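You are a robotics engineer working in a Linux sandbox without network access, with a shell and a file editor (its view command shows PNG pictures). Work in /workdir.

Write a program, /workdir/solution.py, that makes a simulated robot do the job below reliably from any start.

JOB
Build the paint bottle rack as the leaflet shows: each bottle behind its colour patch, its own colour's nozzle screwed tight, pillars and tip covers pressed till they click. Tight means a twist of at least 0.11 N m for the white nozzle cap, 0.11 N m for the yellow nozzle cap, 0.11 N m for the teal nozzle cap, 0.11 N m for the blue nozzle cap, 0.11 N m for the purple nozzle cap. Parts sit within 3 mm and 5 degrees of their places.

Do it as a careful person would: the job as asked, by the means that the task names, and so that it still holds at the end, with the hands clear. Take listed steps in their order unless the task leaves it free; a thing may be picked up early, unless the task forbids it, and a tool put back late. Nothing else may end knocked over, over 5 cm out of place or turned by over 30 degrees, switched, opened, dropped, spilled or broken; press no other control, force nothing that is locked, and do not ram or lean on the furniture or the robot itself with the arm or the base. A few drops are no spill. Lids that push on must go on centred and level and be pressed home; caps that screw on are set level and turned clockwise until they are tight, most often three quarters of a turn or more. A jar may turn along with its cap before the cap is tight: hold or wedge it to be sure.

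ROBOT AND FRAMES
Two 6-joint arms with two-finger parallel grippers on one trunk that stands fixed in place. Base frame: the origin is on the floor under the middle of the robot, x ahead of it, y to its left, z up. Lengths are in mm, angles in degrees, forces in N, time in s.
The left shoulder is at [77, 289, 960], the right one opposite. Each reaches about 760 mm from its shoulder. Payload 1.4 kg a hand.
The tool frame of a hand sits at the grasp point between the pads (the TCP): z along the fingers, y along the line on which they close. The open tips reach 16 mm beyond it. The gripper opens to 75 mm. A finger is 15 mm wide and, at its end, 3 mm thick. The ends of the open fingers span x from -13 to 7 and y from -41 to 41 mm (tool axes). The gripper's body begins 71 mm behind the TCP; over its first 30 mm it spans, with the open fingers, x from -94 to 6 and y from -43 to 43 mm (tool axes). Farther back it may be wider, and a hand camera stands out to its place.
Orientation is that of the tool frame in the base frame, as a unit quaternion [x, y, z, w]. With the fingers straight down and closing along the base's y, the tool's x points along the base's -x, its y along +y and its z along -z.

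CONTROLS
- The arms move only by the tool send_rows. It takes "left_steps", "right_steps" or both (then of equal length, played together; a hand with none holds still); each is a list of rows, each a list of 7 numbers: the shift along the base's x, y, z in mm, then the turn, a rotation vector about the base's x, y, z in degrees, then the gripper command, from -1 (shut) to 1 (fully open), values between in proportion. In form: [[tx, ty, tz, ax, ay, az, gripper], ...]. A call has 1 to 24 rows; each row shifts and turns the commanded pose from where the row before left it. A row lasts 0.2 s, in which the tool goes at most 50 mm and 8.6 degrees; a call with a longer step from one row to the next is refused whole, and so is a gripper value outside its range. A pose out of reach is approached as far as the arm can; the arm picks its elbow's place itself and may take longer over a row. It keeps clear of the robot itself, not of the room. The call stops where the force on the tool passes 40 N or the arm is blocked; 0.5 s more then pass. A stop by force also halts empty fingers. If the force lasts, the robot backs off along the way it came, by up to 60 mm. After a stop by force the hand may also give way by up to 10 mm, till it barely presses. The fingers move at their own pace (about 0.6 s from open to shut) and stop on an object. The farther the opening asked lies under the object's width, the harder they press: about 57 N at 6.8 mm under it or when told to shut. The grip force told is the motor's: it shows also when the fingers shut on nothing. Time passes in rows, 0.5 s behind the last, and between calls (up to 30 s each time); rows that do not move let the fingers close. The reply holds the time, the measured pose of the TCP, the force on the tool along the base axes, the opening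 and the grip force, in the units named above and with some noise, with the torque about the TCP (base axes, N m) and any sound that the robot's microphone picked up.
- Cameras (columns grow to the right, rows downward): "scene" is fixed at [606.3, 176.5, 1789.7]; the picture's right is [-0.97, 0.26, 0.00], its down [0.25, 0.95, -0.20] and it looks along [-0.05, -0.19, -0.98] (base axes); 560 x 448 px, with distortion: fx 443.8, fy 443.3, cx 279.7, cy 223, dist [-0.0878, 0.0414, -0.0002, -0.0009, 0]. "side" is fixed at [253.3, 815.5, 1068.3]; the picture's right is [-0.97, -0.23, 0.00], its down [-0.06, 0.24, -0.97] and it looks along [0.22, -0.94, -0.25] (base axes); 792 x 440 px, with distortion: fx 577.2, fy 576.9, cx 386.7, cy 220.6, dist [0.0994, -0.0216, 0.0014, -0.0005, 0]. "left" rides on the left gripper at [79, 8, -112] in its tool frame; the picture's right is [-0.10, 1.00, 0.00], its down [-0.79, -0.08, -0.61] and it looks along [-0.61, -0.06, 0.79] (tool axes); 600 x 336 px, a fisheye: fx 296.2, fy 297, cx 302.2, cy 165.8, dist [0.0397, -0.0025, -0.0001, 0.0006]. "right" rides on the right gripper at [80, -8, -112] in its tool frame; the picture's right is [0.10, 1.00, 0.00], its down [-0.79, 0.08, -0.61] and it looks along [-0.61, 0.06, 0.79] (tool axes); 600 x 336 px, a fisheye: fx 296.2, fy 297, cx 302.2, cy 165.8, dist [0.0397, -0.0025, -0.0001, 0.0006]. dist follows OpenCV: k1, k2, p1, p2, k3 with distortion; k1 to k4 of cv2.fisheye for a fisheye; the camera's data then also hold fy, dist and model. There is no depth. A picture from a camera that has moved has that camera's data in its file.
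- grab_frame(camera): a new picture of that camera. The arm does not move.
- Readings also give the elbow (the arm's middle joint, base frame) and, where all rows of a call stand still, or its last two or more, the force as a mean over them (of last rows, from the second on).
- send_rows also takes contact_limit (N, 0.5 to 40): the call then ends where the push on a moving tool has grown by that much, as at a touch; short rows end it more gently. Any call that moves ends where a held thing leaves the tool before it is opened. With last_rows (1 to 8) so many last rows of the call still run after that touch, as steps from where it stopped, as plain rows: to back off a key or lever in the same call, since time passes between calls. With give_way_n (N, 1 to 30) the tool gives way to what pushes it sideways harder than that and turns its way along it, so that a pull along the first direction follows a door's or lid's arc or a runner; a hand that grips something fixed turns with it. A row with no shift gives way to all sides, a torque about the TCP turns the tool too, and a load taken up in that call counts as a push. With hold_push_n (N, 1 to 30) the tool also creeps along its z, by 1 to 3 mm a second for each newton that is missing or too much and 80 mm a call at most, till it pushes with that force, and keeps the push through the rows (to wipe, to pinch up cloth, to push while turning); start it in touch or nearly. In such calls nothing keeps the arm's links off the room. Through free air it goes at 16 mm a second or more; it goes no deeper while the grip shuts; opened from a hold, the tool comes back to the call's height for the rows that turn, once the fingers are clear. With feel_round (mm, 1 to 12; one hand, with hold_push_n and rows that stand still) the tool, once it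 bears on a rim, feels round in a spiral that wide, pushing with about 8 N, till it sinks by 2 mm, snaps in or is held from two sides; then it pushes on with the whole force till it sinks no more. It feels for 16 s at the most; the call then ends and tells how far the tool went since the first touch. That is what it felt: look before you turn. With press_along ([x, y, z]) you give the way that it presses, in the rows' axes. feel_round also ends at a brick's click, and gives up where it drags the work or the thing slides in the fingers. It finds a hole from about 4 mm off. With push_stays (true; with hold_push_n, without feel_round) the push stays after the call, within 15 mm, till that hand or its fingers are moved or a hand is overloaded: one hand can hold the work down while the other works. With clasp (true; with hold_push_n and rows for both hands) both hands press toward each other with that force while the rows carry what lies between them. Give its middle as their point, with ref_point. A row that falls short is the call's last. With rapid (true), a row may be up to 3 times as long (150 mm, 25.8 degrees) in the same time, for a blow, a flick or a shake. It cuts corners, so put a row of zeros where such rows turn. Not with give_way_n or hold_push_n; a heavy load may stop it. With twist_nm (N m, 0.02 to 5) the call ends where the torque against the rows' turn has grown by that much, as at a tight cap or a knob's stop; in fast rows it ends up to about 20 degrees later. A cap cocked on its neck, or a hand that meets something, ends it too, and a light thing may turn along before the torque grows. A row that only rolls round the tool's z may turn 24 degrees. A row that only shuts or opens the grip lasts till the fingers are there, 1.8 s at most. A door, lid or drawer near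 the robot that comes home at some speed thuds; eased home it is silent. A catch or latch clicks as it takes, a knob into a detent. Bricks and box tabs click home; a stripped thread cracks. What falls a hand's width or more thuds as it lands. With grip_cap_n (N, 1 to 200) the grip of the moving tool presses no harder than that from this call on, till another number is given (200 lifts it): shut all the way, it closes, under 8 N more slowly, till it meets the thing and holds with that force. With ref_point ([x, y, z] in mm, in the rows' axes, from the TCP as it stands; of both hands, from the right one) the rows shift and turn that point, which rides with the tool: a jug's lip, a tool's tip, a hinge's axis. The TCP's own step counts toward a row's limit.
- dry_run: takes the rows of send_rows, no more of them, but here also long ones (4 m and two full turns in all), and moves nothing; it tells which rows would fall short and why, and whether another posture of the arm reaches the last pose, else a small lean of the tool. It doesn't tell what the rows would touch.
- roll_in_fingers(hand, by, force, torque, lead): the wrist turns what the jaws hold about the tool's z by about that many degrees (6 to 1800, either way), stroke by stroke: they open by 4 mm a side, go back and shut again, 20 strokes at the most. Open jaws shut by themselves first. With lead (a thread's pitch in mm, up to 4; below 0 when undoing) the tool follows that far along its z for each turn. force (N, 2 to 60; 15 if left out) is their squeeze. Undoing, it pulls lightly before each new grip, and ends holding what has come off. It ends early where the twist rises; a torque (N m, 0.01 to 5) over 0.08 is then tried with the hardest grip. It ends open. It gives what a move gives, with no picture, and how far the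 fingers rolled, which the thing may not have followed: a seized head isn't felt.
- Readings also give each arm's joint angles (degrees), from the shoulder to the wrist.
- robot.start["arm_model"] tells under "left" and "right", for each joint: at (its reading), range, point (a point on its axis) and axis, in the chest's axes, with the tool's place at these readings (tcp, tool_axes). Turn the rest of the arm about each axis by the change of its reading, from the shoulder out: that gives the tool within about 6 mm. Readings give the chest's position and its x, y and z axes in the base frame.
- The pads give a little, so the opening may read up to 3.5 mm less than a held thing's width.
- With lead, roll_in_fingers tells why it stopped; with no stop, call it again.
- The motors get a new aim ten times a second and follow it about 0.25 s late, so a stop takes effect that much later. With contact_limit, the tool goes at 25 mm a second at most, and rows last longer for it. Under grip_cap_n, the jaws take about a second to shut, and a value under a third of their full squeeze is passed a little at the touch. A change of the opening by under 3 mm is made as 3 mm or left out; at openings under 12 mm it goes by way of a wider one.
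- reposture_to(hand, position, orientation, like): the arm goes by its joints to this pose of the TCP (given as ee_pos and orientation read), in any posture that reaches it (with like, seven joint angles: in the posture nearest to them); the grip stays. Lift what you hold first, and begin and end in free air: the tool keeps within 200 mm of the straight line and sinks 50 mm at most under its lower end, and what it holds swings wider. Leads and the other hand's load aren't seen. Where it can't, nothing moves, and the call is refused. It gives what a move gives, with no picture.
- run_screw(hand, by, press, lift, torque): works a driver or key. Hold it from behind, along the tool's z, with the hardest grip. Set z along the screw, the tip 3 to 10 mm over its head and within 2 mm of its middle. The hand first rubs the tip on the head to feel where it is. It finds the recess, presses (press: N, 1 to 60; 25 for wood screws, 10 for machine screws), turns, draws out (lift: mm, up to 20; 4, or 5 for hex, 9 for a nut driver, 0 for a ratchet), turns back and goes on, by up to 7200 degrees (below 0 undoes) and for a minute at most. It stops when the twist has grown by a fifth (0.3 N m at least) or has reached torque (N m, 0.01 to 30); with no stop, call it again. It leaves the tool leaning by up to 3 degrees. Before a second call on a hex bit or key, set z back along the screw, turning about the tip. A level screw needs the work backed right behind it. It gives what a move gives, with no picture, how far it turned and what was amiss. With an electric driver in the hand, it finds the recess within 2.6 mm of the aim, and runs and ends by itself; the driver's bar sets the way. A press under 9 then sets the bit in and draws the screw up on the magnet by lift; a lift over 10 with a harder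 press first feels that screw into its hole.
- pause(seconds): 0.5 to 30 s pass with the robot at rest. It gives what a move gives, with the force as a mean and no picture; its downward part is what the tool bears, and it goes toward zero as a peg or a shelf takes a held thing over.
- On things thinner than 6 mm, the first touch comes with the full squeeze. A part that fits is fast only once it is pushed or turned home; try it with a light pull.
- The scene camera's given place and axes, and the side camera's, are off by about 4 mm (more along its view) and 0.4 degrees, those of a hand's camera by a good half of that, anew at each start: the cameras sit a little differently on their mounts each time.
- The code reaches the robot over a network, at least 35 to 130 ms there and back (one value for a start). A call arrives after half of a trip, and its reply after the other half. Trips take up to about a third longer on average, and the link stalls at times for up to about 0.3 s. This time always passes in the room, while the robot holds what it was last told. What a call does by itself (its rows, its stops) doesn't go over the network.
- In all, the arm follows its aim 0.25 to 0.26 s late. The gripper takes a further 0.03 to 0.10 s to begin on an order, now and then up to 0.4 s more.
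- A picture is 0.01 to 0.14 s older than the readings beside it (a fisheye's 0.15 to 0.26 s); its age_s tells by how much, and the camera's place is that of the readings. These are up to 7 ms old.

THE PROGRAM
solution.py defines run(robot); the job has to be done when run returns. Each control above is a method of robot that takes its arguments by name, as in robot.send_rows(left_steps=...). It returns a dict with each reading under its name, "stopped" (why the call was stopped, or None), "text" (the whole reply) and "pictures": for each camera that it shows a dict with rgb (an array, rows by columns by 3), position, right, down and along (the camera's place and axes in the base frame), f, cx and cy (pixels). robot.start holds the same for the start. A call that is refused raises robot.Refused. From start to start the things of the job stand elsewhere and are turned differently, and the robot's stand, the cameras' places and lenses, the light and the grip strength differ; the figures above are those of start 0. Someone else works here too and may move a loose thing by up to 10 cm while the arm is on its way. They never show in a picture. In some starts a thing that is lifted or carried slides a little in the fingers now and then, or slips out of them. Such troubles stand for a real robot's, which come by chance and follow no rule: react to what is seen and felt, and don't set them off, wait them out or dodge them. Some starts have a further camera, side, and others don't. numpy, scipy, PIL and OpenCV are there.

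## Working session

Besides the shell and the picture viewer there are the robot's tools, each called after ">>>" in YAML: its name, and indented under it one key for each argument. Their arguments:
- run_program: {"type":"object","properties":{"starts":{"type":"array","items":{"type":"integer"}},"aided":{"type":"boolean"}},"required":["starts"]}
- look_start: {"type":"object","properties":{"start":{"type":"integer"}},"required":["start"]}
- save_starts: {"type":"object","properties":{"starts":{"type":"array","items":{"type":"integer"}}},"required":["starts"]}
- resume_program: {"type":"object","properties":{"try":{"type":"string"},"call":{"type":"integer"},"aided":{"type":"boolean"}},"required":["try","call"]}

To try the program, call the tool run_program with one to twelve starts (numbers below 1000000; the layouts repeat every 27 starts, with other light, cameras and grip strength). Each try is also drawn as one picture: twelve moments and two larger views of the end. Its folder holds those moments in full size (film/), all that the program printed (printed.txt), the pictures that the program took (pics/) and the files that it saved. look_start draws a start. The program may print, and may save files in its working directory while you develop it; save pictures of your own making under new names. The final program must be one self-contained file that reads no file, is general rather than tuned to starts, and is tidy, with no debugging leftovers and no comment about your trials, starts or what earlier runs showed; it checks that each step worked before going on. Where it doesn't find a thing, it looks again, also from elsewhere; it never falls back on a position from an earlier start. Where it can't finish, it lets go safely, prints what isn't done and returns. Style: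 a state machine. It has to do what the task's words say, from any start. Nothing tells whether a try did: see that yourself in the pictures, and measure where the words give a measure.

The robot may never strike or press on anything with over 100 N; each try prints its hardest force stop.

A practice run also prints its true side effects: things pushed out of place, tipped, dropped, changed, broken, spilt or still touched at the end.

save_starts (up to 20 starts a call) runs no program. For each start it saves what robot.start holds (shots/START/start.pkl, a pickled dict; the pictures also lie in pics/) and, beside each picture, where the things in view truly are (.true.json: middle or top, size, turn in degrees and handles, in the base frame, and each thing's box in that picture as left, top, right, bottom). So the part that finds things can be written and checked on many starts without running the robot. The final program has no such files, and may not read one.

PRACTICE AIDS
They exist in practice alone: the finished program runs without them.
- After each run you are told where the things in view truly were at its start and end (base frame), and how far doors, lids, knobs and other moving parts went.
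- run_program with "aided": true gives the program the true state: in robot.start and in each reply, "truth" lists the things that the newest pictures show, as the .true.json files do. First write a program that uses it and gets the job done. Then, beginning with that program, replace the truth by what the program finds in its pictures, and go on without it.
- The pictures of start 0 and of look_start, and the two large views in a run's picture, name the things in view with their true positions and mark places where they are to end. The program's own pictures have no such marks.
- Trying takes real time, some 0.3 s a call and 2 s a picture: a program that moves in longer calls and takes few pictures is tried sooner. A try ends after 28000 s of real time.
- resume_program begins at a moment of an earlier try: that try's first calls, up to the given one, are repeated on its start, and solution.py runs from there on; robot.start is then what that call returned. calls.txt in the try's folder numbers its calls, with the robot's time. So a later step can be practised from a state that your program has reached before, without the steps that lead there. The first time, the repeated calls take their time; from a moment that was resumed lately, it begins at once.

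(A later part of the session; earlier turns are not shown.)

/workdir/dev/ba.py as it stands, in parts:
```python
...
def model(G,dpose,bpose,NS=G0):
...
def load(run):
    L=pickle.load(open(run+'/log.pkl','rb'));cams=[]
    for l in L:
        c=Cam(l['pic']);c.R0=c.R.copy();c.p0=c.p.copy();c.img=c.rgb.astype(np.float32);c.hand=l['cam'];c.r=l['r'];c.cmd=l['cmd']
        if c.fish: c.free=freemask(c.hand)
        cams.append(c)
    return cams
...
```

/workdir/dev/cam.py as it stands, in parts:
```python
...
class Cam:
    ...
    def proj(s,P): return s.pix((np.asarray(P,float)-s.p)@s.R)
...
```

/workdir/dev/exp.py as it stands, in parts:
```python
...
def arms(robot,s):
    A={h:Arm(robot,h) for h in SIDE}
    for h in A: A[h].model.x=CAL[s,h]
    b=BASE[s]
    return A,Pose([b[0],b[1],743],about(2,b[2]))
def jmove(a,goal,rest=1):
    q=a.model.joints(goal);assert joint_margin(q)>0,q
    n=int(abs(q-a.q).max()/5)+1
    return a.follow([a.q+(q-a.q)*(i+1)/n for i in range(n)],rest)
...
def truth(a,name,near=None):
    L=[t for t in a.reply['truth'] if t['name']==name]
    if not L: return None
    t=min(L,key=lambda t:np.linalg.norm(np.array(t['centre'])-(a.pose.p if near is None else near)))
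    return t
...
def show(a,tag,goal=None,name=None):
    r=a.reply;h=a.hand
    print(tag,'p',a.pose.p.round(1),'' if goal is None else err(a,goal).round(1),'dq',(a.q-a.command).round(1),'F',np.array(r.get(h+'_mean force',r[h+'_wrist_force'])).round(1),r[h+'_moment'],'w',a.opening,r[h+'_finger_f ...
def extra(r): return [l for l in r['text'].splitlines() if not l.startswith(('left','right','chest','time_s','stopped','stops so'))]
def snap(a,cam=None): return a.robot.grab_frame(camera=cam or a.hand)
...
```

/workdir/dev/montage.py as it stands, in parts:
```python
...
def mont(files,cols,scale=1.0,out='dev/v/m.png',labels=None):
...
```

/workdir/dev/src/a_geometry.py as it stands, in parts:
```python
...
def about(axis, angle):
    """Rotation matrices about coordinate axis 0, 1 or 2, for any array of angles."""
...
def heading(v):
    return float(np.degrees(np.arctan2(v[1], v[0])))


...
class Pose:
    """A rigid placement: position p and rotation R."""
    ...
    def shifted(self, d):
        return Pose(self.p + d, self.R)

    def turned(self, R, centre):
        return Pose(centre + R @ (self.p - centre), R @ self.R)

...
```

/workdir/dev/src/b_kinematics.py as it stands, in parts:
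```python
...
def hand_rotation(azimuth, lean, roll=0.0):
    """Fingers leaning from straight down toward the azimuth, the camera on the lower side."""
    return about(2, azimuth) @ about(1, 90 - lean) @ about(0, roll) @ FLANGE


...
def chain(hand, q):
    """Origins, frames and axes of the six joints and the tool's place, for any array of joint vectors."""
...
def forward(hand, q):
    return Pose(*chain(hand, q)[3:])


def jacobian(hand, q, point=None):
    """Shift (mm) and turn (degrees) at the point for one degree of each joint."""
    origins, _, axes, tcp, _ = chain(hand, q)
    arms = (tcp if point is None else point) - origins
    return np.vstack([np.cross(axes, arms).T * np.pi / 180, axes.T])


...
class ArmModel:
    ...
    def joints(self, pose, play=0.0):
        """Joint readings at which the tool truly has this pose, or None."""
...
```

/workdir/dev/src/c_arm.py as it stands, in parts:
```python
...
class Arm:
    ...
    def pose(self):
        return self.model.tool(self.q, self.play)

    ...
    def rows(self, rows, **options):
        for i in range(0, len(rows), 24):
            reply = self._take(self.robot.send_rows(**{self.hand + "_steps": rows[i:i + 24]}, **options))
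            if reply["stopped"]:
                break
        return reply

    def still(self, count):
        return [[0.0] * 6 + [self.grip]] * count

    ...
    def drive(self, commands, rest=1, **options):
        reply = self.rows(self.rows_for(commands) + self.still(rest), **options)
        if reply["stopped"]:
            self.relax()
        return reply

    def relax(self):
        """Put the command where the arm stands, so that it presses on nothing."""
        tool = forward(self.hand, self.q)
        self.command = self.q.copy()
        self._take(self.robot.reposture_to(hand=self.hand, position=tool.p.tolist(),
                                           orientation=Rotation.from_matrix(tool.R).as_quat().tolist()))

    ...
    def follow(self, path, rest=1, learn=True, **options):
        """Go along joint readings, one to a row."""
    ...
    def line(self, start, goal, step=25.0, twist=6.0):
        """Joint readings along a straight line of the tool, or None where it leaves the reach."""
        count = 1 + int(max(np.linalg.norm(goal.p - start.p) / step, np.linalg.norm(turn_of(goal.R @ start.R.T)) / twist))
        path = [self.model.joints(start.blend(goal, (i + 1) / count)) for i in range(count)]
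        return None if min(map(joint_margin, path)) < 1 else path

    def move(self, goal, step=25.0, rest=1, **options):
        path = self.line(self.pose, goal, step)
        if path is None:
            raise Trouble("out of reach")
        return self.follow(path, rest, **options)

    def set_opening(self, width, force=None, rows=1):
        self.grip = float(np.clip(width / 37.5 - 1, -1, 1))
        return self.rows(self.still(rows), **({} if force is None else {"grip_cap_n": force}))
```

```bash
cd /workdir; cat runs/010_start0/calls.txt | cut -c1-200 | head -30; cat dev/montage.py; cat dev/cam.py; cat dev/ba.py
```

```text
1 4.0 s send_rows
2 5.0 s send_rows
3 6.5 s send_rows
4 9.2 s send_rows
5 10.0 s reposture_to
6 10.0 s grab_frame
7 11.5 s send_rows
8 12.3 s reposture_to
9 15.1 s send_rows
10 15.9 s reposture_to
11 17.4 s send_rows
12 18.1 s reposture_to
13 21.2 s send_rows
14 22.0 s reposture_to
15 23.5 s send_rows
16 24.2 s reposture_to
17 27.3 s send_rows
18 28.1 s reposture_to
19 29.6 s send_rows
20 30.3 s reposture_to
21 33.4 s send_rows
22 34.2 s reposture_to
23 35.6 s send_rows
24 36.4 s reposture_to
25 39.5 s send_rows
26 40.2 s reposture_to
27 41.7 s send_rows
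28 42.5 s reposture_to
29 45.6 s send_rows
30 46.3 s reposture_to
import sys,cv2,numpy as np
def mont(files,cols,scale=1.0,out='dev/v/m.png',labels=None):
    ims=[cv2.imread(f) if isinstance(f,str) else f for f in files]
    ims=[cv2.resize(i,None,fx=scale,fy=scale,interpolation=cv2.INTER_CUBIC if scale>1 else cv2.INTER_AREA) if scale!=1 else i.copy() for i in ims]
    h=max(i.shape[0] for i in ims);w=max(i.shape[1] for i in ims)
    rows=(len(ims)+cols-1)//cols
    M=np.zeros((rows*h,cols*w,3),np.uint8)
    for k,i in enumerate(ims):
        r,c=divmod(k,cols)
        if labels: cv2.putText(i,str(labels[k]),(3,14),cv2.FONT_HERSHEY_SIMPLEX,0.5,(0,0,255),1)
        M[r*h:r*h+i.shape[0],c*w:c*w+i.shape[1]]=i
    cv2.imwrite(out,M)
import numpy as np,cv2
from scipy.spatial.transform import Rotation
class Cam:
    def __init__(s,pic):
        s.rgb=pic['rgb'];s.p=np.array(pic['position'],float)
        R=np.array([pic['right'],pic['down'],pic['along']],float).T
        u,_,vt=np.linalg.svd(R);s.R=u@vt
        s.fx=pic['f'];s.fy=pic.get('fy',pic['f']);s.cx=pic['cx'];s.cy=pic['cy'];s.k=np.array(pic['dist'],float);s.fish=pic['model']=='fisheye'
    def pix(s,c):
        x,y,z=c[...,0],c[...,1],c[...,2];k=s.k
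        if s.fish:
            r=np.hypot(x,y)+1e-9;t=np.arctan2(r,z);t2=t*t
            d=t*(1+t2*(k[0]+t2*(k[1]+t2*(k[2]+t2*k[3]))))/r
            return np.stack([s.fx*x*d+s.cx,s.fy*y*d+s.cy],-1)
        x=x/z;y=y/z;r2=x*x+y*y;d=1+r2*(k[0]+r2*(k[1]+r2*k[4]))
        return np.stack([s.fx*(x*d+2*k[2]*x*y+k[3]*(r2+2*x*x))+s.cx,s.fy*(y*d+k[2]*(r2+2*y*y)+2*k[3]*x*y)+s.cy],-1)
    def proj(s,P): return s.pix((np.asarray(P,float)-s.p)@s.R)
    def ray(s,uv):
        uv=np.asarray(uv,float);x=(uv[...,0]-s.cx)/s.fx;y=(uv[...,1]-s.cy)/s.fy;k=s.k
        if s.fish:
            d=np.hypot(x,y)+1e-9;t=d.copy()
            for _ in range(8):
                t2=t*t;t=d/(1+t2*(k[0]+t2*(k[1]+t2*(k[2]+t2*k[3]))))
            c=np.stack([x/d*np.sin(t),y/d*np.sin(t),np.cos(t)],-1)
        else:
            a,b=x.copy(),y.copy()
            for _ in range(10):
                r2=a*a+b*b;d=1+r2*(k[0]+r2*(k[1]+r2*k[4]))
                a,b=(x-2*k[2]*a*b-k[3]*(r2+2*a*a))/d,(y-k[2]*(r2+2*b*b)-2*k[3]*a*b)/d
            c=np.stack([a,b,np.ones_like(a)],-1);c/=np.linalg.norm(c,axis=-1,keepdims=True)
        return c@s.R.T
    def onz(s,uv,z):
        d=s.ray(uv);return s.p+d*((z-s.p[2])/d[...,2])[...,None]
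    def top(s,x0,x1,y0,y1,z,res):
        X,Y=np.meshgrid(np.arange(x1,x0,-res),np.arange(y1,y0,-res),indexing='ij')
        uv=s.proj(np.stack([X,Y,np.full_like(X,z,dtype=float)],-1)).astype(np.float32)
        return cv2.remap(s.rgb,uv[...,0],uv[...,1],cv2.INTER_CUBIC)
import sys,pickle,copy; sys.path.insert(0,'/workdir/dev')
from cam import *
from kin import *
from scipy.optimize import least_squares
from scipy.ndimage import map_coordinates,gaussian_filter
np.set_printoptions(precision=2,suppress=True,linewidth=170)
def rv(w): return Rotation.from_rotvec(np.radians(w)).as_matrix()
HUE={'yellow':26,'teal':93,'blue':109,'purple':128}
def cmaps(rgb):
    hsv=cv2.cvtColor(cv2.GaussianBlur(rgb,(0,0),0.8),cv2.COLOR_RGB2HSV).astype(np.float32)
    h,s,v=hsv[...,0],hsv[...,1],hsv[...,2]
    M={k:((abs(h-x)<8.5)&(s>(140 if k=='yellow' else 95))&(v>70)).astype(np.float32) for k,x in HUE.items()}
    M['wood']=((h>6)&(h<18)&(s>62)&(s<150)&(v>95)).astype(np.float32)
    return M
def rect(c,hx,hy,z,n,skip=1.5):
    P=[];N=[]
    for (nx,ny,ha,hb) in((1,0,hx,hy),(-1,0,hx,hy),(0,1,hy,hx),(0,-1,hy,hx)):
        m=max(3,int(2*hb/n));t=np.linspace(-hb+skip,hb-skip,m)
        P.append(np.c_[c[0]+nx*ha+abs(ny)*t,c[1]+ny*ha+abs(nx)*t,np.full(m,z)]);N.append(np.tile([nx,ny,0.],(m,1)))
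    return np.vstack(P),np.vstack(N)
# frames: x away from robot, y to left
G0=dict(dl=174,dw=29,sq=21,pitch=60,bz=738,px=-42,pl=26,pw=9,ppitch=60,bl=175,bf=-54,bb=34,py=0,hy=161,hx=18,hr=4.7)
def place(P,pose,z=0): return P@rz(pose[2]).T+[pose[0],pose[1],z]
def model(G,dpose,bpose,NS=G0):
    P=[];N=[];K=[]
    def add(c,hx,hy,c0,hx0,hy0,n,pose,z,k):
        p,nn=rect((0,0),hx0,hy0,0,n);p=p*[hx/hx0,hy/hy0,1]+[c[0],c[1],0]
        P.append(place(p,pose,z));N.append(nn@rz(pose[2]).T);K.append(np.full(len(p),k))
    add((0,0),G['dw'],G['dl'],0,29,174,8,dpose,742,0)
    for i in range(-2,3): add((0,i*G['pitch']),G['sq'],G['sq'],0,21,21,7,dpose,742,1)
    for i in range(-2,2): add((G['px'],G['py']+i*G['ppitch']),G['pw'],G['pl'],0,9,26,4,bpose,G['bz'],2)
    add(((G['bf']+G['bb'])/2,0),(G['bb']-G['bf'])/2,G['bl'],0,44,175,8,bpose,G['bz'],3)
    a=np.arange(10)*np.pi/5;c=np.c_[np.cos(a),np.sin(a),0*a]
    for sx in(-1,1):
        for sy in(-1,1):
            P.append(place(c*G['hr']+[sx*G['hx'],sy*G['hy'],0],dpose,742));N.append(c@rz(dpose[2]).T);K.append(np.full(10,4))
    return np.vstack(P),np.vstack(N),np.concatenate(K)
def normals(cam,P,N):
    uv=cam.proj(P);T=np.cross([0,0,1.],N);t=cam.proj(P+.3*T)-uv;t/=np.linalg.norm(t,axis=1,keepdims=True)
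    n=np.c_[-t[:,1],t[:,0]];d=((cam.proj(P+N)-uv)*n).sum(1);return uv,n*np.sign(d)[:,None],abs(d)
def profiles(img,uv,n,L,st=0.5):
    s=np.arange(-L,L+1e-6,st);out=0
    t=np.c_[-n[:,1],n[:,0]]
    for o in(-1.5,0,1.5):
        g=(uv[:,None]+s[None,:,None]*n[:,None]+o*t[:,None]).astype(np.float32)
        out=out+cv2.remap(img,g[...,0],g[...,1],cv2.INTER_CUBIC,borderMode=cv2.BORDER_REPLICATE)
    return s,out/3
def measure(cam,P,N,K,L):
    uv,n,sc=normals(cam,P,N)
    img=cam.img
    s,pr=profiles(img,uv,n,L+1)
    g=pr[:,2:]-pr[:,:-2];s=s[1:-1];Y=g@[.3,.59,.11]
    faces=((cam.p-P)*N).sum(1)>0
    sat=pr.max(2)-pr.min(2);gs=sat[:,2:]-sat[:,:-2]
    e=np.where((K==2)[:,None],-g.min(2)*0+g.max(2)*.0+np.maximum(g[...,0],0)*.3+np.maximum(g[...,1],0)*.4+np.maximum(g[...,2],0)*.3,0)
    use=K==2
    # deck edges where a dark cut side shows next to the top
    dk=(K==0)&faces;e[dk]=-Y[dk];use|=dk
    dk=((K==1)|(K==4))&~faces;e[dk]=Y[dk];use|=dk
    dk=(K==0)&~faces;e[dk]=g[dk][...,2]-.5*g[dk][...,0];use|=dk
    dk=(K==3)&~faces;e[dk]=-g[dk][...,2];use|=dk
    dk=(K==3)&faces;e[dk]=-Y[dk];use|=dk
    w=e*np.exp(-.5*(s/(L*.9))**2)
    i=np.clip(w.argmax(1),1,len(s)-2);r=np.arange(len(P));a,b,c=e[r,i-1],e[r,i],e[r,i+1]
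    off=s[i]+.5*np.clip((a-c)/(2*(a-2*b+c)-1e-6),-1,1)
    H,W=img.shape[:2]
    ok=use&(b>5)&(b>=a)&(b>=c)&(uv[:,0]>4)&(uv[:,0]<W-5)&(uv[:,1]>4)&(uv[:,1]<H-5)&(pr.max(2).min(1)>35)&(sc>0.25)
    if cam.fish: ok&=cam.free[np.clip(uv[:,1],0,H-1).astype(int),np.clip(uv[:,0],0,W-1).astype(int)]
    return np.nonzero(ok)[0],(uv+off[:,None]*n)[ok],n[ok]
def freemask(hand):
    m=np.ones((336,600),np.uint8)
    if hand=='left': polys=[[(228,130),(240,135),(241,300),(310,296),(312,258),(378,252),(374,118),(386,116),(508,255),(480,336),(150,336),(120,258),(160,200),(195,175)]]
    else: polys=[[(222,120),(235,122),(222,255),(303,262),(305,296),(368,298),(369,135),(382,132),(450,195),(488,255),(460,336),(130,336),(104,250),(150,195)]]
    cv2.fillPoly(m,[np.array(p) for p in polys],0);return cv2.erode(m,np.ones((5,5)))>0
def setpose(cam,x):
    cam.R=rv(x[3:])@cam.R0;cam.p=cam.p0+x[:3]
def coarse(cam,G,dpose,bpose):
    M=cmaps(cam.rgb);pts={}
    for i,k in zip((1,0,-1,-2),HUE):
        pts[k]=place(np.array([[G['px']+a,i*60+b,0] for a in(-4,4) for b in(-20,-10,0,10,20)],float),bpose,G['bz'])
    pts['wood']=place(np.array([[a,b,0] for a in(-25,25) for b in np.arange(-165,166,30)]+[[0,b,0] for b in(-160,-90,-30,30,90,160)],float),dpose,742)
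    x=np.zeros(6)
    for sig,st,rng in((5,1,6),(2,.4,3)):
        B={k:cv2.GaussianBlur(m,(0,0),sig) for k,m in M.items()}
        g=np.arange(-rng,rng+1)*st;W=np.stack(np.meshgrid(g,g,g),-1).reshape(-1,3)+x[3:]
        Rs=Rotation.from_rotvec(np.radians(W)).as_matrix()@cam.R0;sc=-.02*(W**2).sum(1)
        for k in pts:
            uv=cam.pix(np.einsum('pi,rij->rpj',pts[k]-cam.p0,Rs)).astype(np.float32)
            sc=sc+cv2.remap(B[k],uv[...,0],uv[...,1],cv2.INTER_LINEAR).sum(1)*(.6 if k=='wood' else 1)
        x[3:]=W[sc.argmax()]
    setpose(cam,x);return x
def fit(cam,x,P,N,K,Ls=(7,5,3,2,1.5),ps=12):
    for L in Ls:
        idx,uv,n=measure(cam,P,N,K,L)
        if len(idx)<30: return x,0,9,None
        def f(y):
            setpose(cam,y);return np.r_[((cam.proj(P[idx])-uv)*n).sum(1),y[:3]/ps,y[3:]/6]
        r=least_squares(f,x,loss='cauchy',f_scale=L/4,max_nfev=15);x=r.x;setpose(cam,x)
    e=r.fun[:-6];cam.meas=(idx,uv,n)
    C=np.linalg.inv(r.jac.T@r.jac)*.3**2
    return x,int((abs(e)<.6).sum()),np.median(abs(e)),C
def load(run):
    L=pickle.load(open(run+'/log.pkl','rb'));cams=[]
    for l in L:
        c=Cam(l['pic']);c.R0=c.R.copy();c.p0=c.p.copy();c.img=c.rgb.astype(np.float32);c.hand=l['cam'];c.r=l['r'];c.cmd=l['cmd']
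        if c.fish: c.free=freemask(c.hand)
        cams.append(c)
    return cams
def draw(cam,P,sc=2):
    im=cv2.resize(cam.rgb[...,::-1],None,fx=sc,fy=sc,interpolation=cv2.INTER_CUBIC)
    for u in (cam.proj(P)+.5)*sc-.5:
        if abs(u).max()<3000: cv2.circle(im,tuple((u*8).astype(int)),8,(0,0,255),-1,cv2.LINE_AA,3)
    return im
```

View /workdir/runs/010_start0/film.png

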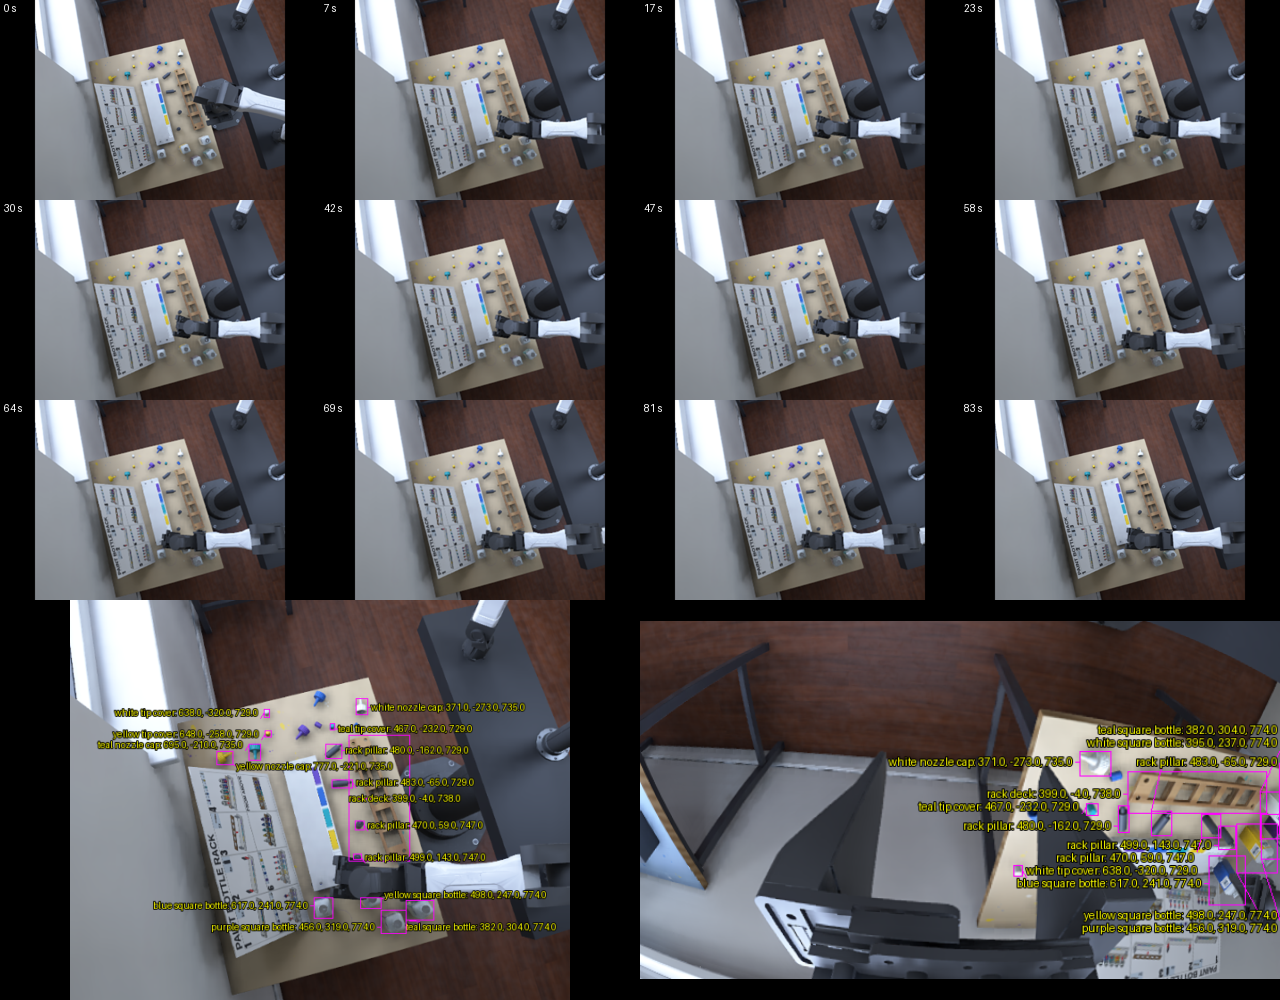

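```bash
cd /workdir; ls runs/010_start0/film start0/pics shots/0 shots/0/pics; python3 -c "
import sys; sys.path.insert(0,'dev')
from montage import mont
mont(['start0/pics/000_side.png','start0/pics/000_scene.png','runs/010_start0/pics/007_left.png','runs/010_start0/pics/059_left.png'],2,1.0)"
```

```text
runs/010_start0/film:
00_0s.png
01_7s.png
02_17s.png
03_23s.png
04_30s.png
05_42s.png
06_47s.png
07_58s.png
08_64s.png
09_69s.png
10_81s.png
11_83s.png

shots/0:
pics
start.pkl

shots/0/pics:
000_left.json
000_left.png
000_left.true.json
000_right.json
000_right.png
000_right.true.json
000_scene.json
000_scene.png
000_scene.true.json
000_side.json
000_side.png
000_side.true.json

start0/pics:
000_left.json
000_left.png
000_right.json
000_right.png
000_scene.json
000_scene.png
000_side.json
000_side.png
```

View /workdir/dev/v/m.png

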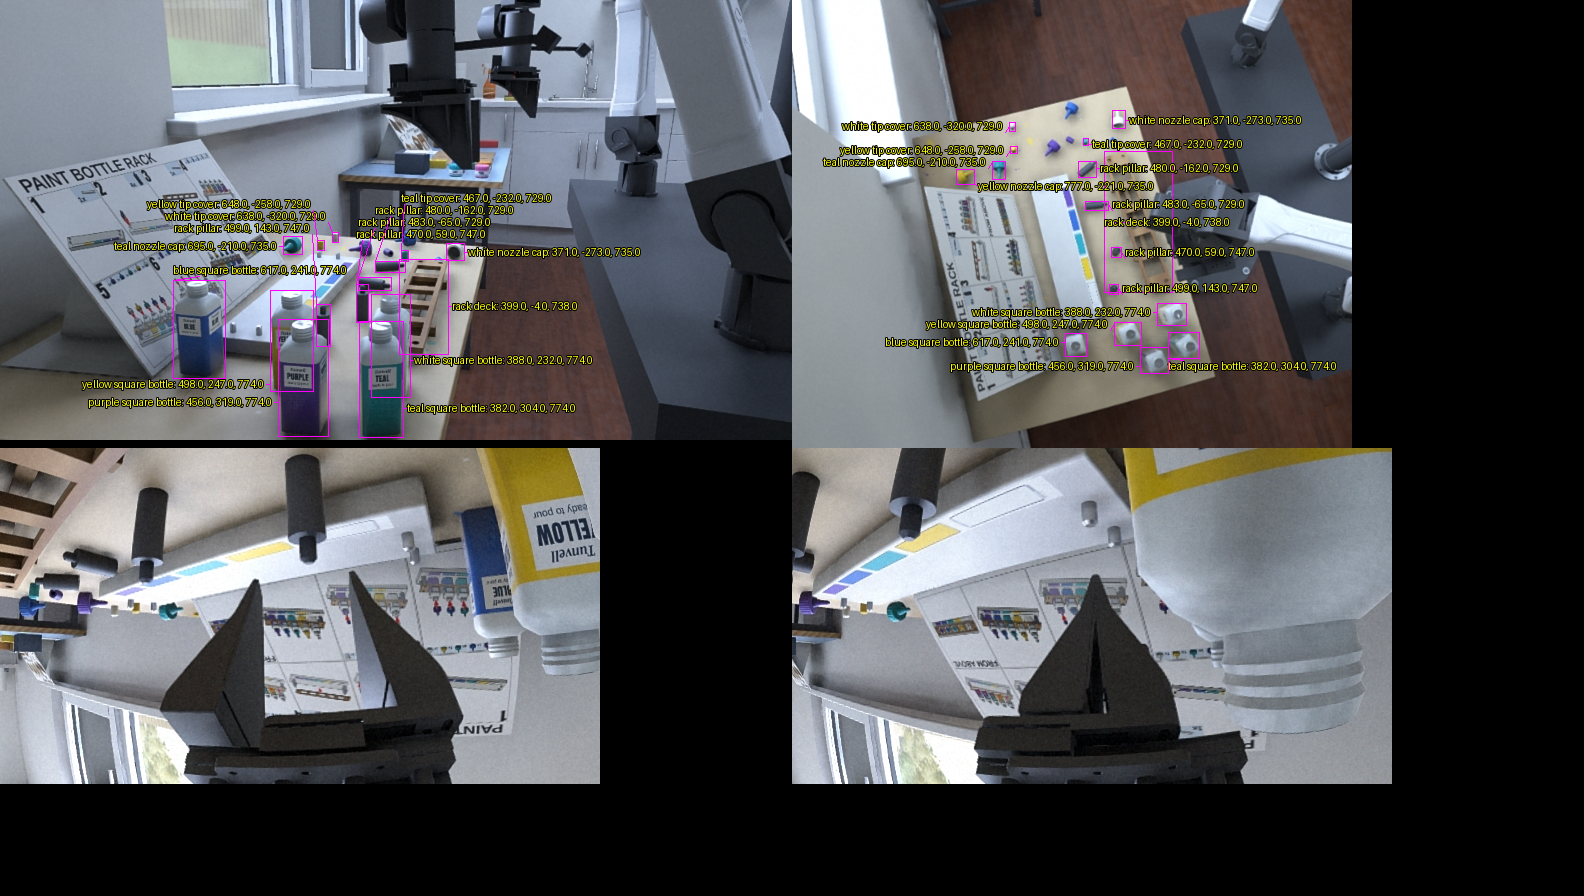

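```bash
cd /workdir; cat > solution.py <<'EOF'
exec(open('/workdir/dev/exp.py').read())
def run(robot):
    A,B=arms(robot,0);a=A['left'];log=[]
    C=np.array(robot.start['pictures']['side']['position'])
    def shot(p,R,w):
        a.set_opening(w);jmove(a,Pose(p,R),2)
        log.append((a.pose.p,a.pose.R,a.opening,snap(a,'side')['pictures']['side'],snap(a)['pictures']['left'],a.q))
    p=np.array([340,480,930.]);az=heading(p+[0,0,0]-C)
    shot([330,400,950],hand_rotation(az+90,0),75)
    shot([300,480,940],hand_rotation(az+90,0),75)
    shot([300,480,940],hand_rotation(az+90,0),0)
    shot([330,480,940],hand_rotation(az+180,0),0)
    shot([330,480,940],hand_rotation(az+180,0),75)
    shot([330,480,940],hand_rotation(az+180,0),35)
    shot([330,580,1030],hand_rotation(az+180,90),75)
    shot([330,580,1030],hand_rotation(az+180,90),0)
    shot([480,400,1000],hand_rotation(az+90,90),0)
    shot([480,400,1000],hand_rotation(az+90,90,90),0)
    shot([480,400,1000],hand_rotation(az+90,90,90),75)
    pickle.dump(log,open('log.pkl','wb'))
EOF
```

```text
(no output)
```

>>> run_program:
  starts: [0]

```text
start 0: the program ran to its end; ended at 43 s after 45 calls; force stops 0; side effects: none; picture: runs/011_start0/film.png
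truly, at the start (base frame, mm): rack deck middle [399.0, -4.0, 738.0], turned -87.0 degrees; white square bottle middle [388.0, 232.0, 774.0], turned -173.0 degrees; yellow square bottle middle [498.0, 247.0, 774.0], turned -83.0 degrees; teal square bottle middle [382.0, 304.0, 774.0], turned -69.0 degrees; blue square bottle middle [617.0, 241.0, 774.0], turned -90.0 degrees; purple square bottle middle [456.0, 319.0, 774.0], turned -175.0 degrees; rack pillar middle [499.0, 143.0, 747.0], turned -108.0 degrees; rack pillar middle [470.0, 59.0, 747.0], turned -108.0 degrees; rack pillar middle [483.0, -65.0, 729.0], turned 173.0 degrees; rack pillar middle [480.0, -162.0, 729.0], turned -154.0 degrees; white nozzle cap middle [371.0, -273.0, 735.0], turned -102.0 degrees; white tip cover middle [638.0, -320.0, 729.0], turned -123.0 degrees; yellow nozzle cap middle [777.0, -221.0, 735.0], turned -168.0 degrees; yellow tip cover middle [648.0, -258.0, 729.0], turned -108.0 degrees; teal nozzle cap middle [695.0, -210.0, 735.0], turned 81.0 degrees; teal tip cover middle [467.0, -232.0, 729.0], turned -112.0 degrees
truly, at the end (base frame, mm): rack deck middle [399.0, -4.0, 738.0], turned -87.0 degrees; white square bottle middle [388.0, 232.0, 774.0], turned -173.0 degrees; yellow square bottle middle [498.0, 247.0, 774.0], turned -83.0 degrees; teal square bottle middle [382.0, 304.0, 774.0], turned -69.0 degrees; blue square bottle middle [617.0, 241.0, 774.0], turned -90.0 degrees; purple square bottle middle [456.0, 319.0, 774.0], turned -175.0 degrees; rack pillar middle [499.0, 143.0, 747.0], turned -108.0 degrees; rack pillar middle [470.0, 59.0, 747.0], turned -108.0 degrees; rack pillar middle [483.0, -65.0, 729.0], turned 173.0 degrees; rack pillar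 middle [480.0, -162.0, 729.0], turned -154.0 degrees; white nozzle cap middle [371.0, -273.0, 735.0], turned -102.0 degrees; white tip cover middle [638.0, -320.0, 729.0], turned -123.0 degrees; yellow nozzle cap middle [777.0, -221.0, 735.0], turned -168.0 degrees; yellow tip cover middle [648.0, -258.0, 729.0], turned -108.0 degrees; teal nozzle cap middle [695.0, -210.0, 735.0], turned 81.0 degrees; teal tip cover middle [467.0, -232.0, 729.0], turned -112.0 degrees
```

```bash
cd /workdir; cat > dev/b1.py <<'EOF'
import sys,pickle; sys.path.insert(0,'dev')
from cam import *
from montage import mont
L=pickle.load(open('runs/011_start0/log.pkl','rb'))
def rect(k,ax,c0,rng,res=.5):
    p,R,w,side,own,q=L[k];c=Cam(side)
    U,V=np.meshgrid(np.arange(rng[0],rng[1],res),np.arange(rng[2],rng[3],res))
    P=np.zeros(U.shape+(3,));P[...,ax[0]]=U;P[...,ax[1]]=V;P[...,3-ax[0]-ax[1]]=c0
    uv=c.proj(P@R.T+p).astype(np.float32)
    im=cv2.remap(c.rgb[...,::-1].copy(),uv[...,0],uv[...,1],cv2.INTER_CUBIC)
    im=(255*(im/255.)**.55).astype(np.uint8)
    for u in range(-200,200,20):
        x=int((u-rng[0])/res);cv2.line(im,(x,0),(x,im.shape[0]),(0,0,255) if u==0 else (0,200,0),1) if 0 else None
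        for v in range(-300,100,20):
            y=int((v-rng[2])/res);cv2.circle(im,(x,y),1,(0,0,255) if u==0 or v==0 else (0,255,0),-1)
            if u==rng[0]: cv2.putText(im,str(v),(2,y+4),0,.35,(255,255,0))
        cv2.putText(im,str(u),(x-8,10),0,.35,(255,255,0))
    print(k,'cam in tool',((c.p-p)@R).round())
    return im
if __name__=='__main__':
    mont([rect(0,(0,2),0,(-120,140,-260,40)),rect(2,(0,2),0,(-120,140,-260,40)),rect(8,(0,2),0,(-120,140,-260,40)),rect(3,(1,2),0,(-120,140,-260,40)),rect(4,(1,2),0,(-120,140,-260,40)),rect(9,(1,2),0,(-120,140,-260,40))],3)
EOF
python3 dev/b1.py
```

```text
0 cam in tool [ -33.  422. -115.]
2 cam in tool [ -39.  337. -130.]
8 cam in tool [ -69.  461. -118.]
3 cam in tool [-345.   -6. -128.]
4 cam in tool [-344.   -7. -128.]
9 cam in tool [ 457.   68. -112.]
```

View /workdir/dev/v/m.png

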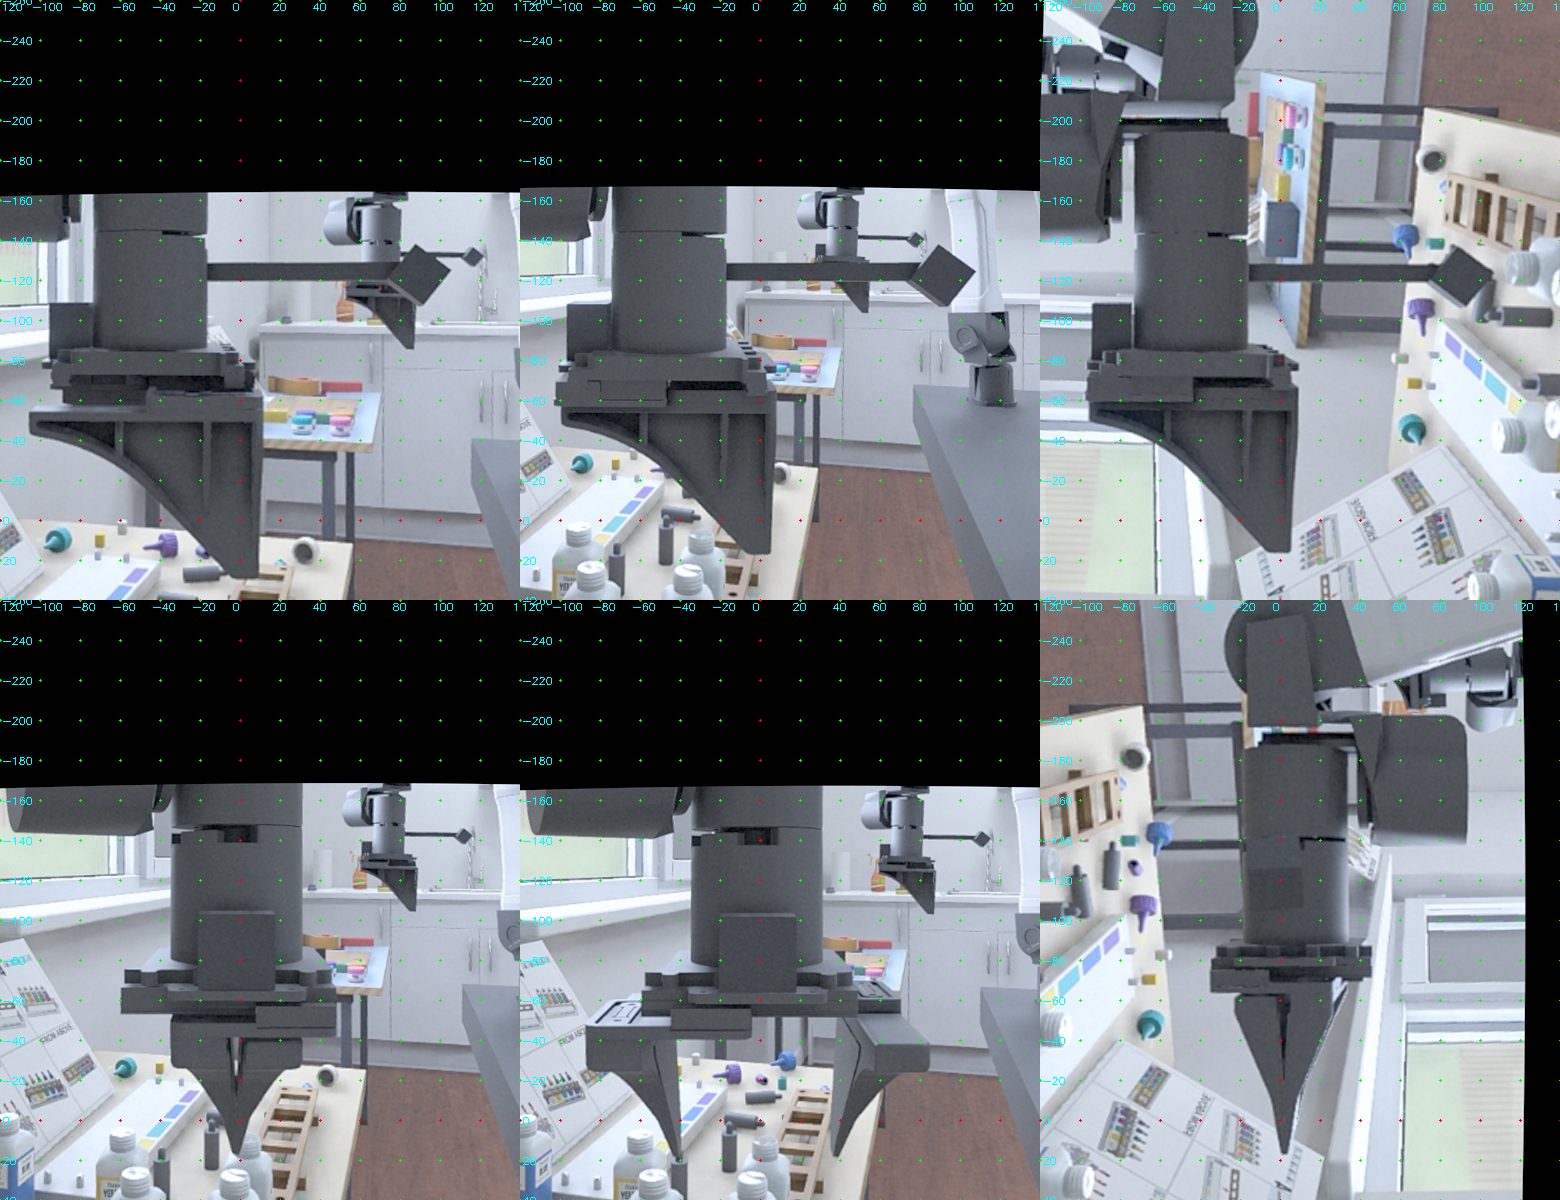

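```bash
cd /workdir; ls runs/006_start0/pics | grep png | tr '\n' ' '; python3 -c "
import sys,glob; sys.path.insert(0,'dev')
from montage import mont
f=sorted(glob.glob('runs/006_start0/pics/*right.png'))[1:]+sorted(glob.glob('runs/006_start0/pics/*left.png'))[1:]
print(len(f));mont(f[:24],4,.66,labels=[x[-13:-4] for x in f])"
```

```text
000_left.png 000_right.png 000_scene.png 000_side.png 002_left.png 004_left.png 007_left.png 009_left.png 011_left.png 013_left.png 016_left.png 018_left.png 020_left.png 023_right.png 025_right.png 027_right.png 030_right.png 032_right.png 034_right.png 035_scene.png 15
```

View /workdir/dev/v/m.png

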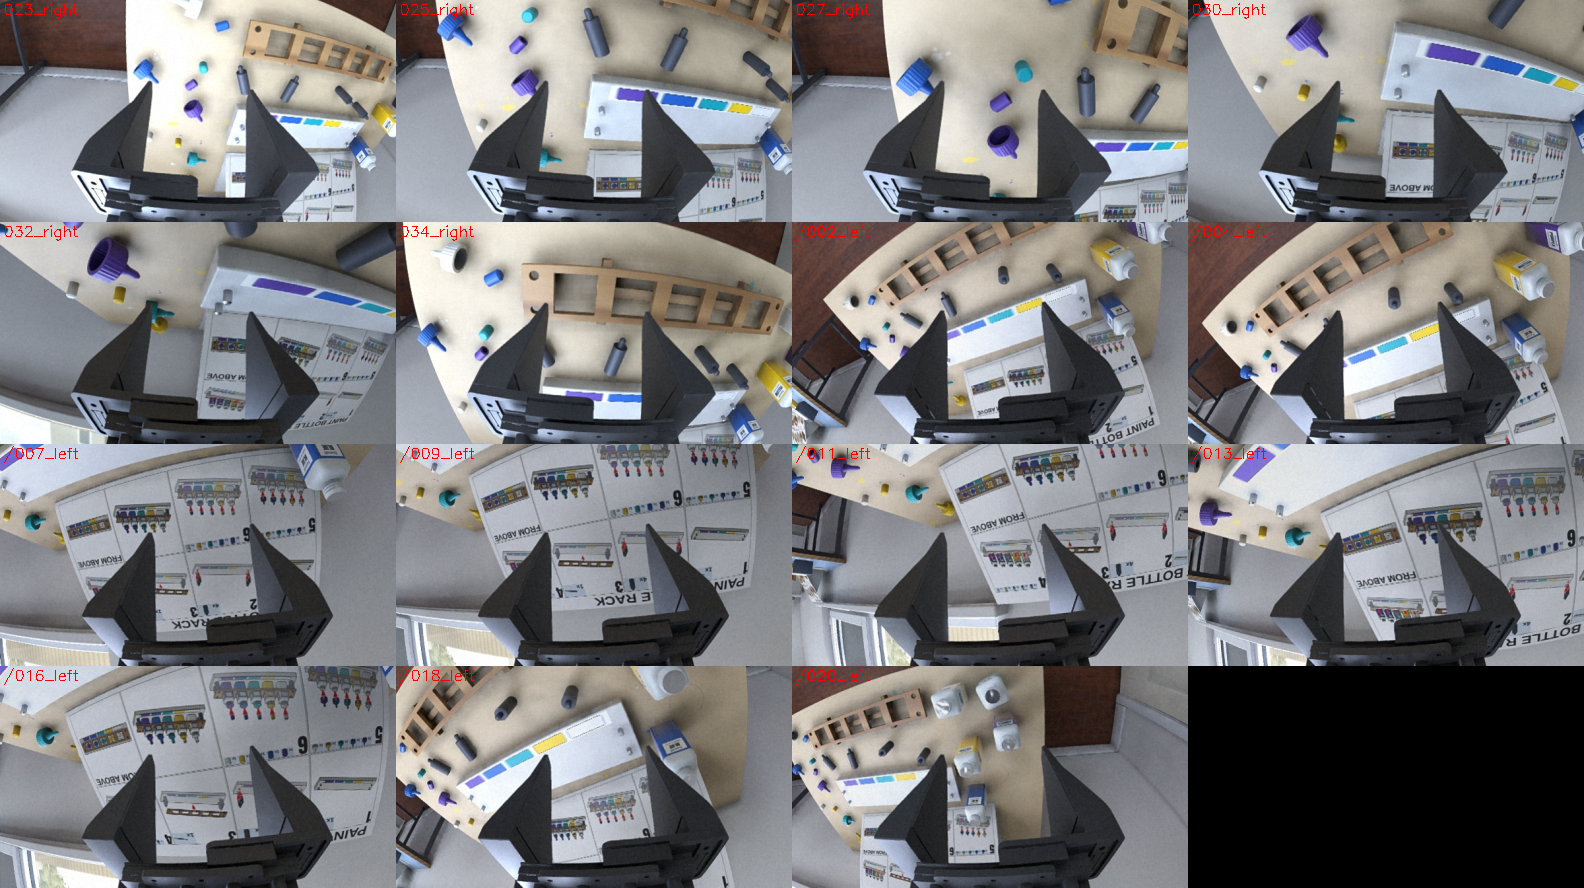

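```bash
cd /workdir; cat > dev/src/d_shapes.py <<'EOF'
TABLE = 720.0
FINGER = np.array([  # z, x of the sloping edge, thickness
    [16, -4, 3], [12, -8, 3.5], [8, -12, 4.5], [4, -15.5, 5.5], [0, -19, 6.5], [-6, -25, 8], [-13, -33, 10],
    [-21, -43, 12.5], [-30, -55, 16], [-41, -70, 20], [-54, -92, 26], [-62, -92, 26]], float)
FINGER_EDGE = 6.5


class Solid:
    """A box or an upright cylinder, by its centre and half sizes."""

    def __init__(self, pose, half, is_round=False):
        self.pose, self.half, self.is_round = pose, np.array(half, float), is_round

    def at(self, pose):
        return Solid(pose @ self.pose, self.half, self.is_round)

    def distance(self, points):
        local = abs((points - self.pose.p) @ self.pose.R)
        if self.is_round:
            local[..., 0], local[..., 1] = np.hypot(local[..., 0], local[..., 1]), -1e3
        d = local - self.half
        return np.sqrt((np.maximum(d, 0) ** 2).sum(-1)) + np.minimum(d.max(-1), 0)


def box(x0, x1, y0, y1, z0, z1):
    return Solid(Pose([(x0 + x1) / 2, (y0 + y1) / 2, (z0 + z1) / 2]), [(x1 - x0) / 2, (y1 - y0) / 2, (z1 - z0) / 2])


def cylinder(radius, z0, z1, x=0.0, y=0.0):
    return Solid(Pose([x, y, (z0 + z1) / 2]), [radius, radius, (z1 - z0) / 2], True)


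def finger_balls(opening):
    """Points (x, y, z, radius) on both fingers, in tool axes."""
    balls = []
    for z, back, thick in FINGER:
        for x in np.linspace(back, FINGER_EDGE, 3 if z > 6 else 4 if z > -25 else 6):
            balls += [[x, s * (opening / 2 + t), z, 0] for s in (-1, 1) for t in (0, thick)]
    return np.array(balls)


def body_balls(hand):
    """Balls that fill the gripper's body, its motors and its camera, in tool axes."""
    y = 8.3 * SIDE[hand]
    balls = [[x, v, -74.5, 13] for x in np.linspace(-84, -4, 6) for v in np.linspace(-33, 33, 5)]
    balls += [[-44, 0, z, 31] for z in (-100, -125, -150, -172)] + [[-83, 0, -97, 18]]
    balls += [[x, y / 2, -124, 8] for x in range(-10, 80, 11)] + [[86.2, y, -121.1, 12]]
    balls += [[86.2 + dx, y + dy, -121.1 + dz, 2] for dy in (-11, 11) for dx, dz in ((15, 2), (-15, -2), (2, -15), (-2, 15))]
    return np.array(balls, float)


def link_balls(hand, q):
    """Balls round the wrist motors and the forearm, in the base frame."""
    origins, frames, _, _, _ = chain(hand, q)
    elbow, pitch, yaw = origins[..., 2, :], origins[..., 3, :], origins[..., 4, :]
    centres = [yaw + 70 * frames[..., 3, :, 2], pitch + 30 * frames[..., 3, :, 2]]
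    centres += [pitch + t * (elbow - pitch) for t in (0, 0.2, 0.4, 0.6, 0.8, 1)]
    return np.stack(centres, -2), np.array([40, 45] + [48] * 6, float)


def gaps(points, radii, solids, limit=30.0):
    """Smallest gap to the solids for each set of balls (points: sets by balls by 3)."""
    gap = np.full(len(points), limit)
    for solid in solids:
        reach = abs(solid.pose.R) @ solid.half + limit
        near = (abs(points - solid.pose.p) < reach + radii[:, None]).all(-1)
        sets, balls = np.nonzero(near)
        np.minimum.at(gap, sets, solid.distance(points[sets, balls]) - radii[balls])
    return gap
EOF
cat >> dev/exp.py <<'EOF'
exec(open('/workdir/dev/src/d_shapes.py').read())
def tsolids(T,B,skip=None):
    S=[box(-55.3,40.1,-177.5,177.5,-23,0).at(B)]
    for t in T:
        c=np.array(t['centre']);
        if skip is not None and np.linalg.norm(c-skip)<12: continue
        s=np.array(t['size']);S.append(Solid(Pose(c,about(2,t['yaw'])),s/2))
    return S
def hgap(a,poses,w,S):
    b=np.vstack([finger_balls(w),body_balls(a.hand)])
    P=np.array([p(b[:,:3]) for p in poses])
    return np.minimum(gaps(P,b[:,3],S),(P[...,2]-b[:,3]).min(1)-720)
EOF
python3 - <<'EOF'
import json
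for t in json.load(open('/workdir/shots/0/pics/000_scene.true.json'))[:16] if isinstance(json.load(open('/workdir/shots/0/pics/000_scene.true.json')),list) else [json.load(open('/workdir/shots/0/pics/000_scene.true.json'))]: print(str(t)[:330])
EOF
```

```text
{'time_s': 0.0, 'things': [{'name': 'rack deck', 'centre': [399.0, -4.0, 738.0], 'size': [348.0, 58.0, 8.0], 'yaw': -87.0, 'tilt': 0, 'foot_top_z': [734.0, 742.0], 'box': [312, 151, 380, 292]}, {'name': 'white square bottle', 'centre': [388.0, 232.0, 774.0], 'size': [40.0, 40.0, 109.0], 'yaw': -173.0, 'tilt': 0, 'foot_top_z': [7
```

```bash
cd /workdir; cat >> dev/exp.py <<'EOF'
def spiral_in(a,goal,centre,up=12,tw=8,n=5,rest=1,**k):
    path=[a.model.joints(goal.turned(about(2,tw*(1-i/n)),centre).shifted([0,0,up*(1-i/n)])) for i in range(n+1)]
    a.follow([path[0]],rest=0,learn=False)
    return a.follow(path[1:],rest,**k)
def push(a,F,point,rest=1,q0=None,n=1):
    q0=a.q.copy() if q0 is None else q0
    J=jacobian(a.hand,q0,forward(a.hand,q0)(a.pose.inv()(point)));J[:3]*=180/np.pi/1000
    return a.drive([q0+J.T@np.r_[F,0,0,0]/STIFFNESS],rest=rest)
EOF
cat > solution.py <<'EOF'
exec(open('/workdir/dev/exp.py').read())
def run(robot):
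    A,B=arms(robot,0);a=A['left']
    N='rack pillar';foot=np.array([470,59,720.])
    S=tsolids(robot.start['truth'],B,foot+[0,0,27])
    R=hand_rotation(-20,45)
    g=Pose(foot+[0,0,28]-R@[0,0,4],R)
    print('gap',hgap(a,[g.shifted([0,0,h]) for h in (0,20,40,60,100)],40,S))
    jmove(a,g.shifted([0,0,150]))
    a.set_opening(40)
    a.move(g.shifted([0,0,50]));show(a,'hover',g.shifted([0,0,50]));snap(a)
    a.move(g,step=8);show(a,'at',g,N);snap(a)
    a.set_opening(0);show(a,'shut',g,N);snap(a)
    H=a.pose.inv()@Pose(truth(a,N)['centre']-np.array([0,0,27]));print('H',H.p)
    a.move(g.shifted([0,0,90]));show(a,'up',None,N);snap(a)
    stud=B([18,161,0]);print('stud',stud)
    def at(p,az=0): 
        R=hand_rotation(az,45);return Pose(p-R@H.p,R)
    print('gap',hgap(a,[at(stud+[0,0,h]) for h in (0,20,40,60,100)],30,S))
    a.move(at(stud+[0,0,70]))
    def rel(tag): 
        t=truth(a,N);show(a,tag+' foot %s true %s'%((a.pose(H.p)-stud).round(1),(t['centre']-stud-[0,0,27]).round(1)),None,N)
    for off in ([0,0],[1.5,0],[0,-1.5],[-2.5,0],[0,2.5]):
        o=stud+np.r_[off,0]
        for k in range(2):
            spiral_in(a,at(o+[0,0,16]),o);rel('over %s'%off)
        if off==[0,0]: snap(a)
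        a.move(at(o+[0,0,10]),step=2,learn=False);rel('  down')
        a.move(at(o+[0,0,4]),step=2,learn=False);rel('  down')
        if off==[0,0]: snap(a)
        a.move(at(o+[0,0,25]));rel('  up')
    o=stud+[2,2,0]
    spiral_in(a,at(o+[0,0,15]),o);rel('over')
    a.rows(a.still(5),hold_push_n=10,feel_round=5,press_along=[0,0,-1]);rel('feel');print(a.reply['text']);snap(a)
    a.relax();rel('relax')
    for F in (4,8,12,16,20,24,28):
        q0=a.q.copy()
        push(a,[0,0,-F],a.pose(H.p),rest=2);rel('F %d'%F)
        if a.reply['stopped'] or any('click' in l for l in extra(a.reply)): break
    snap(a);a.relax();rel('relax')
    a.set_opening(32);a.move(a.pose.shifted([-20,0,50]));show(a,'away',None,N);snap(a)
EOF
```

```text
(no output)
```

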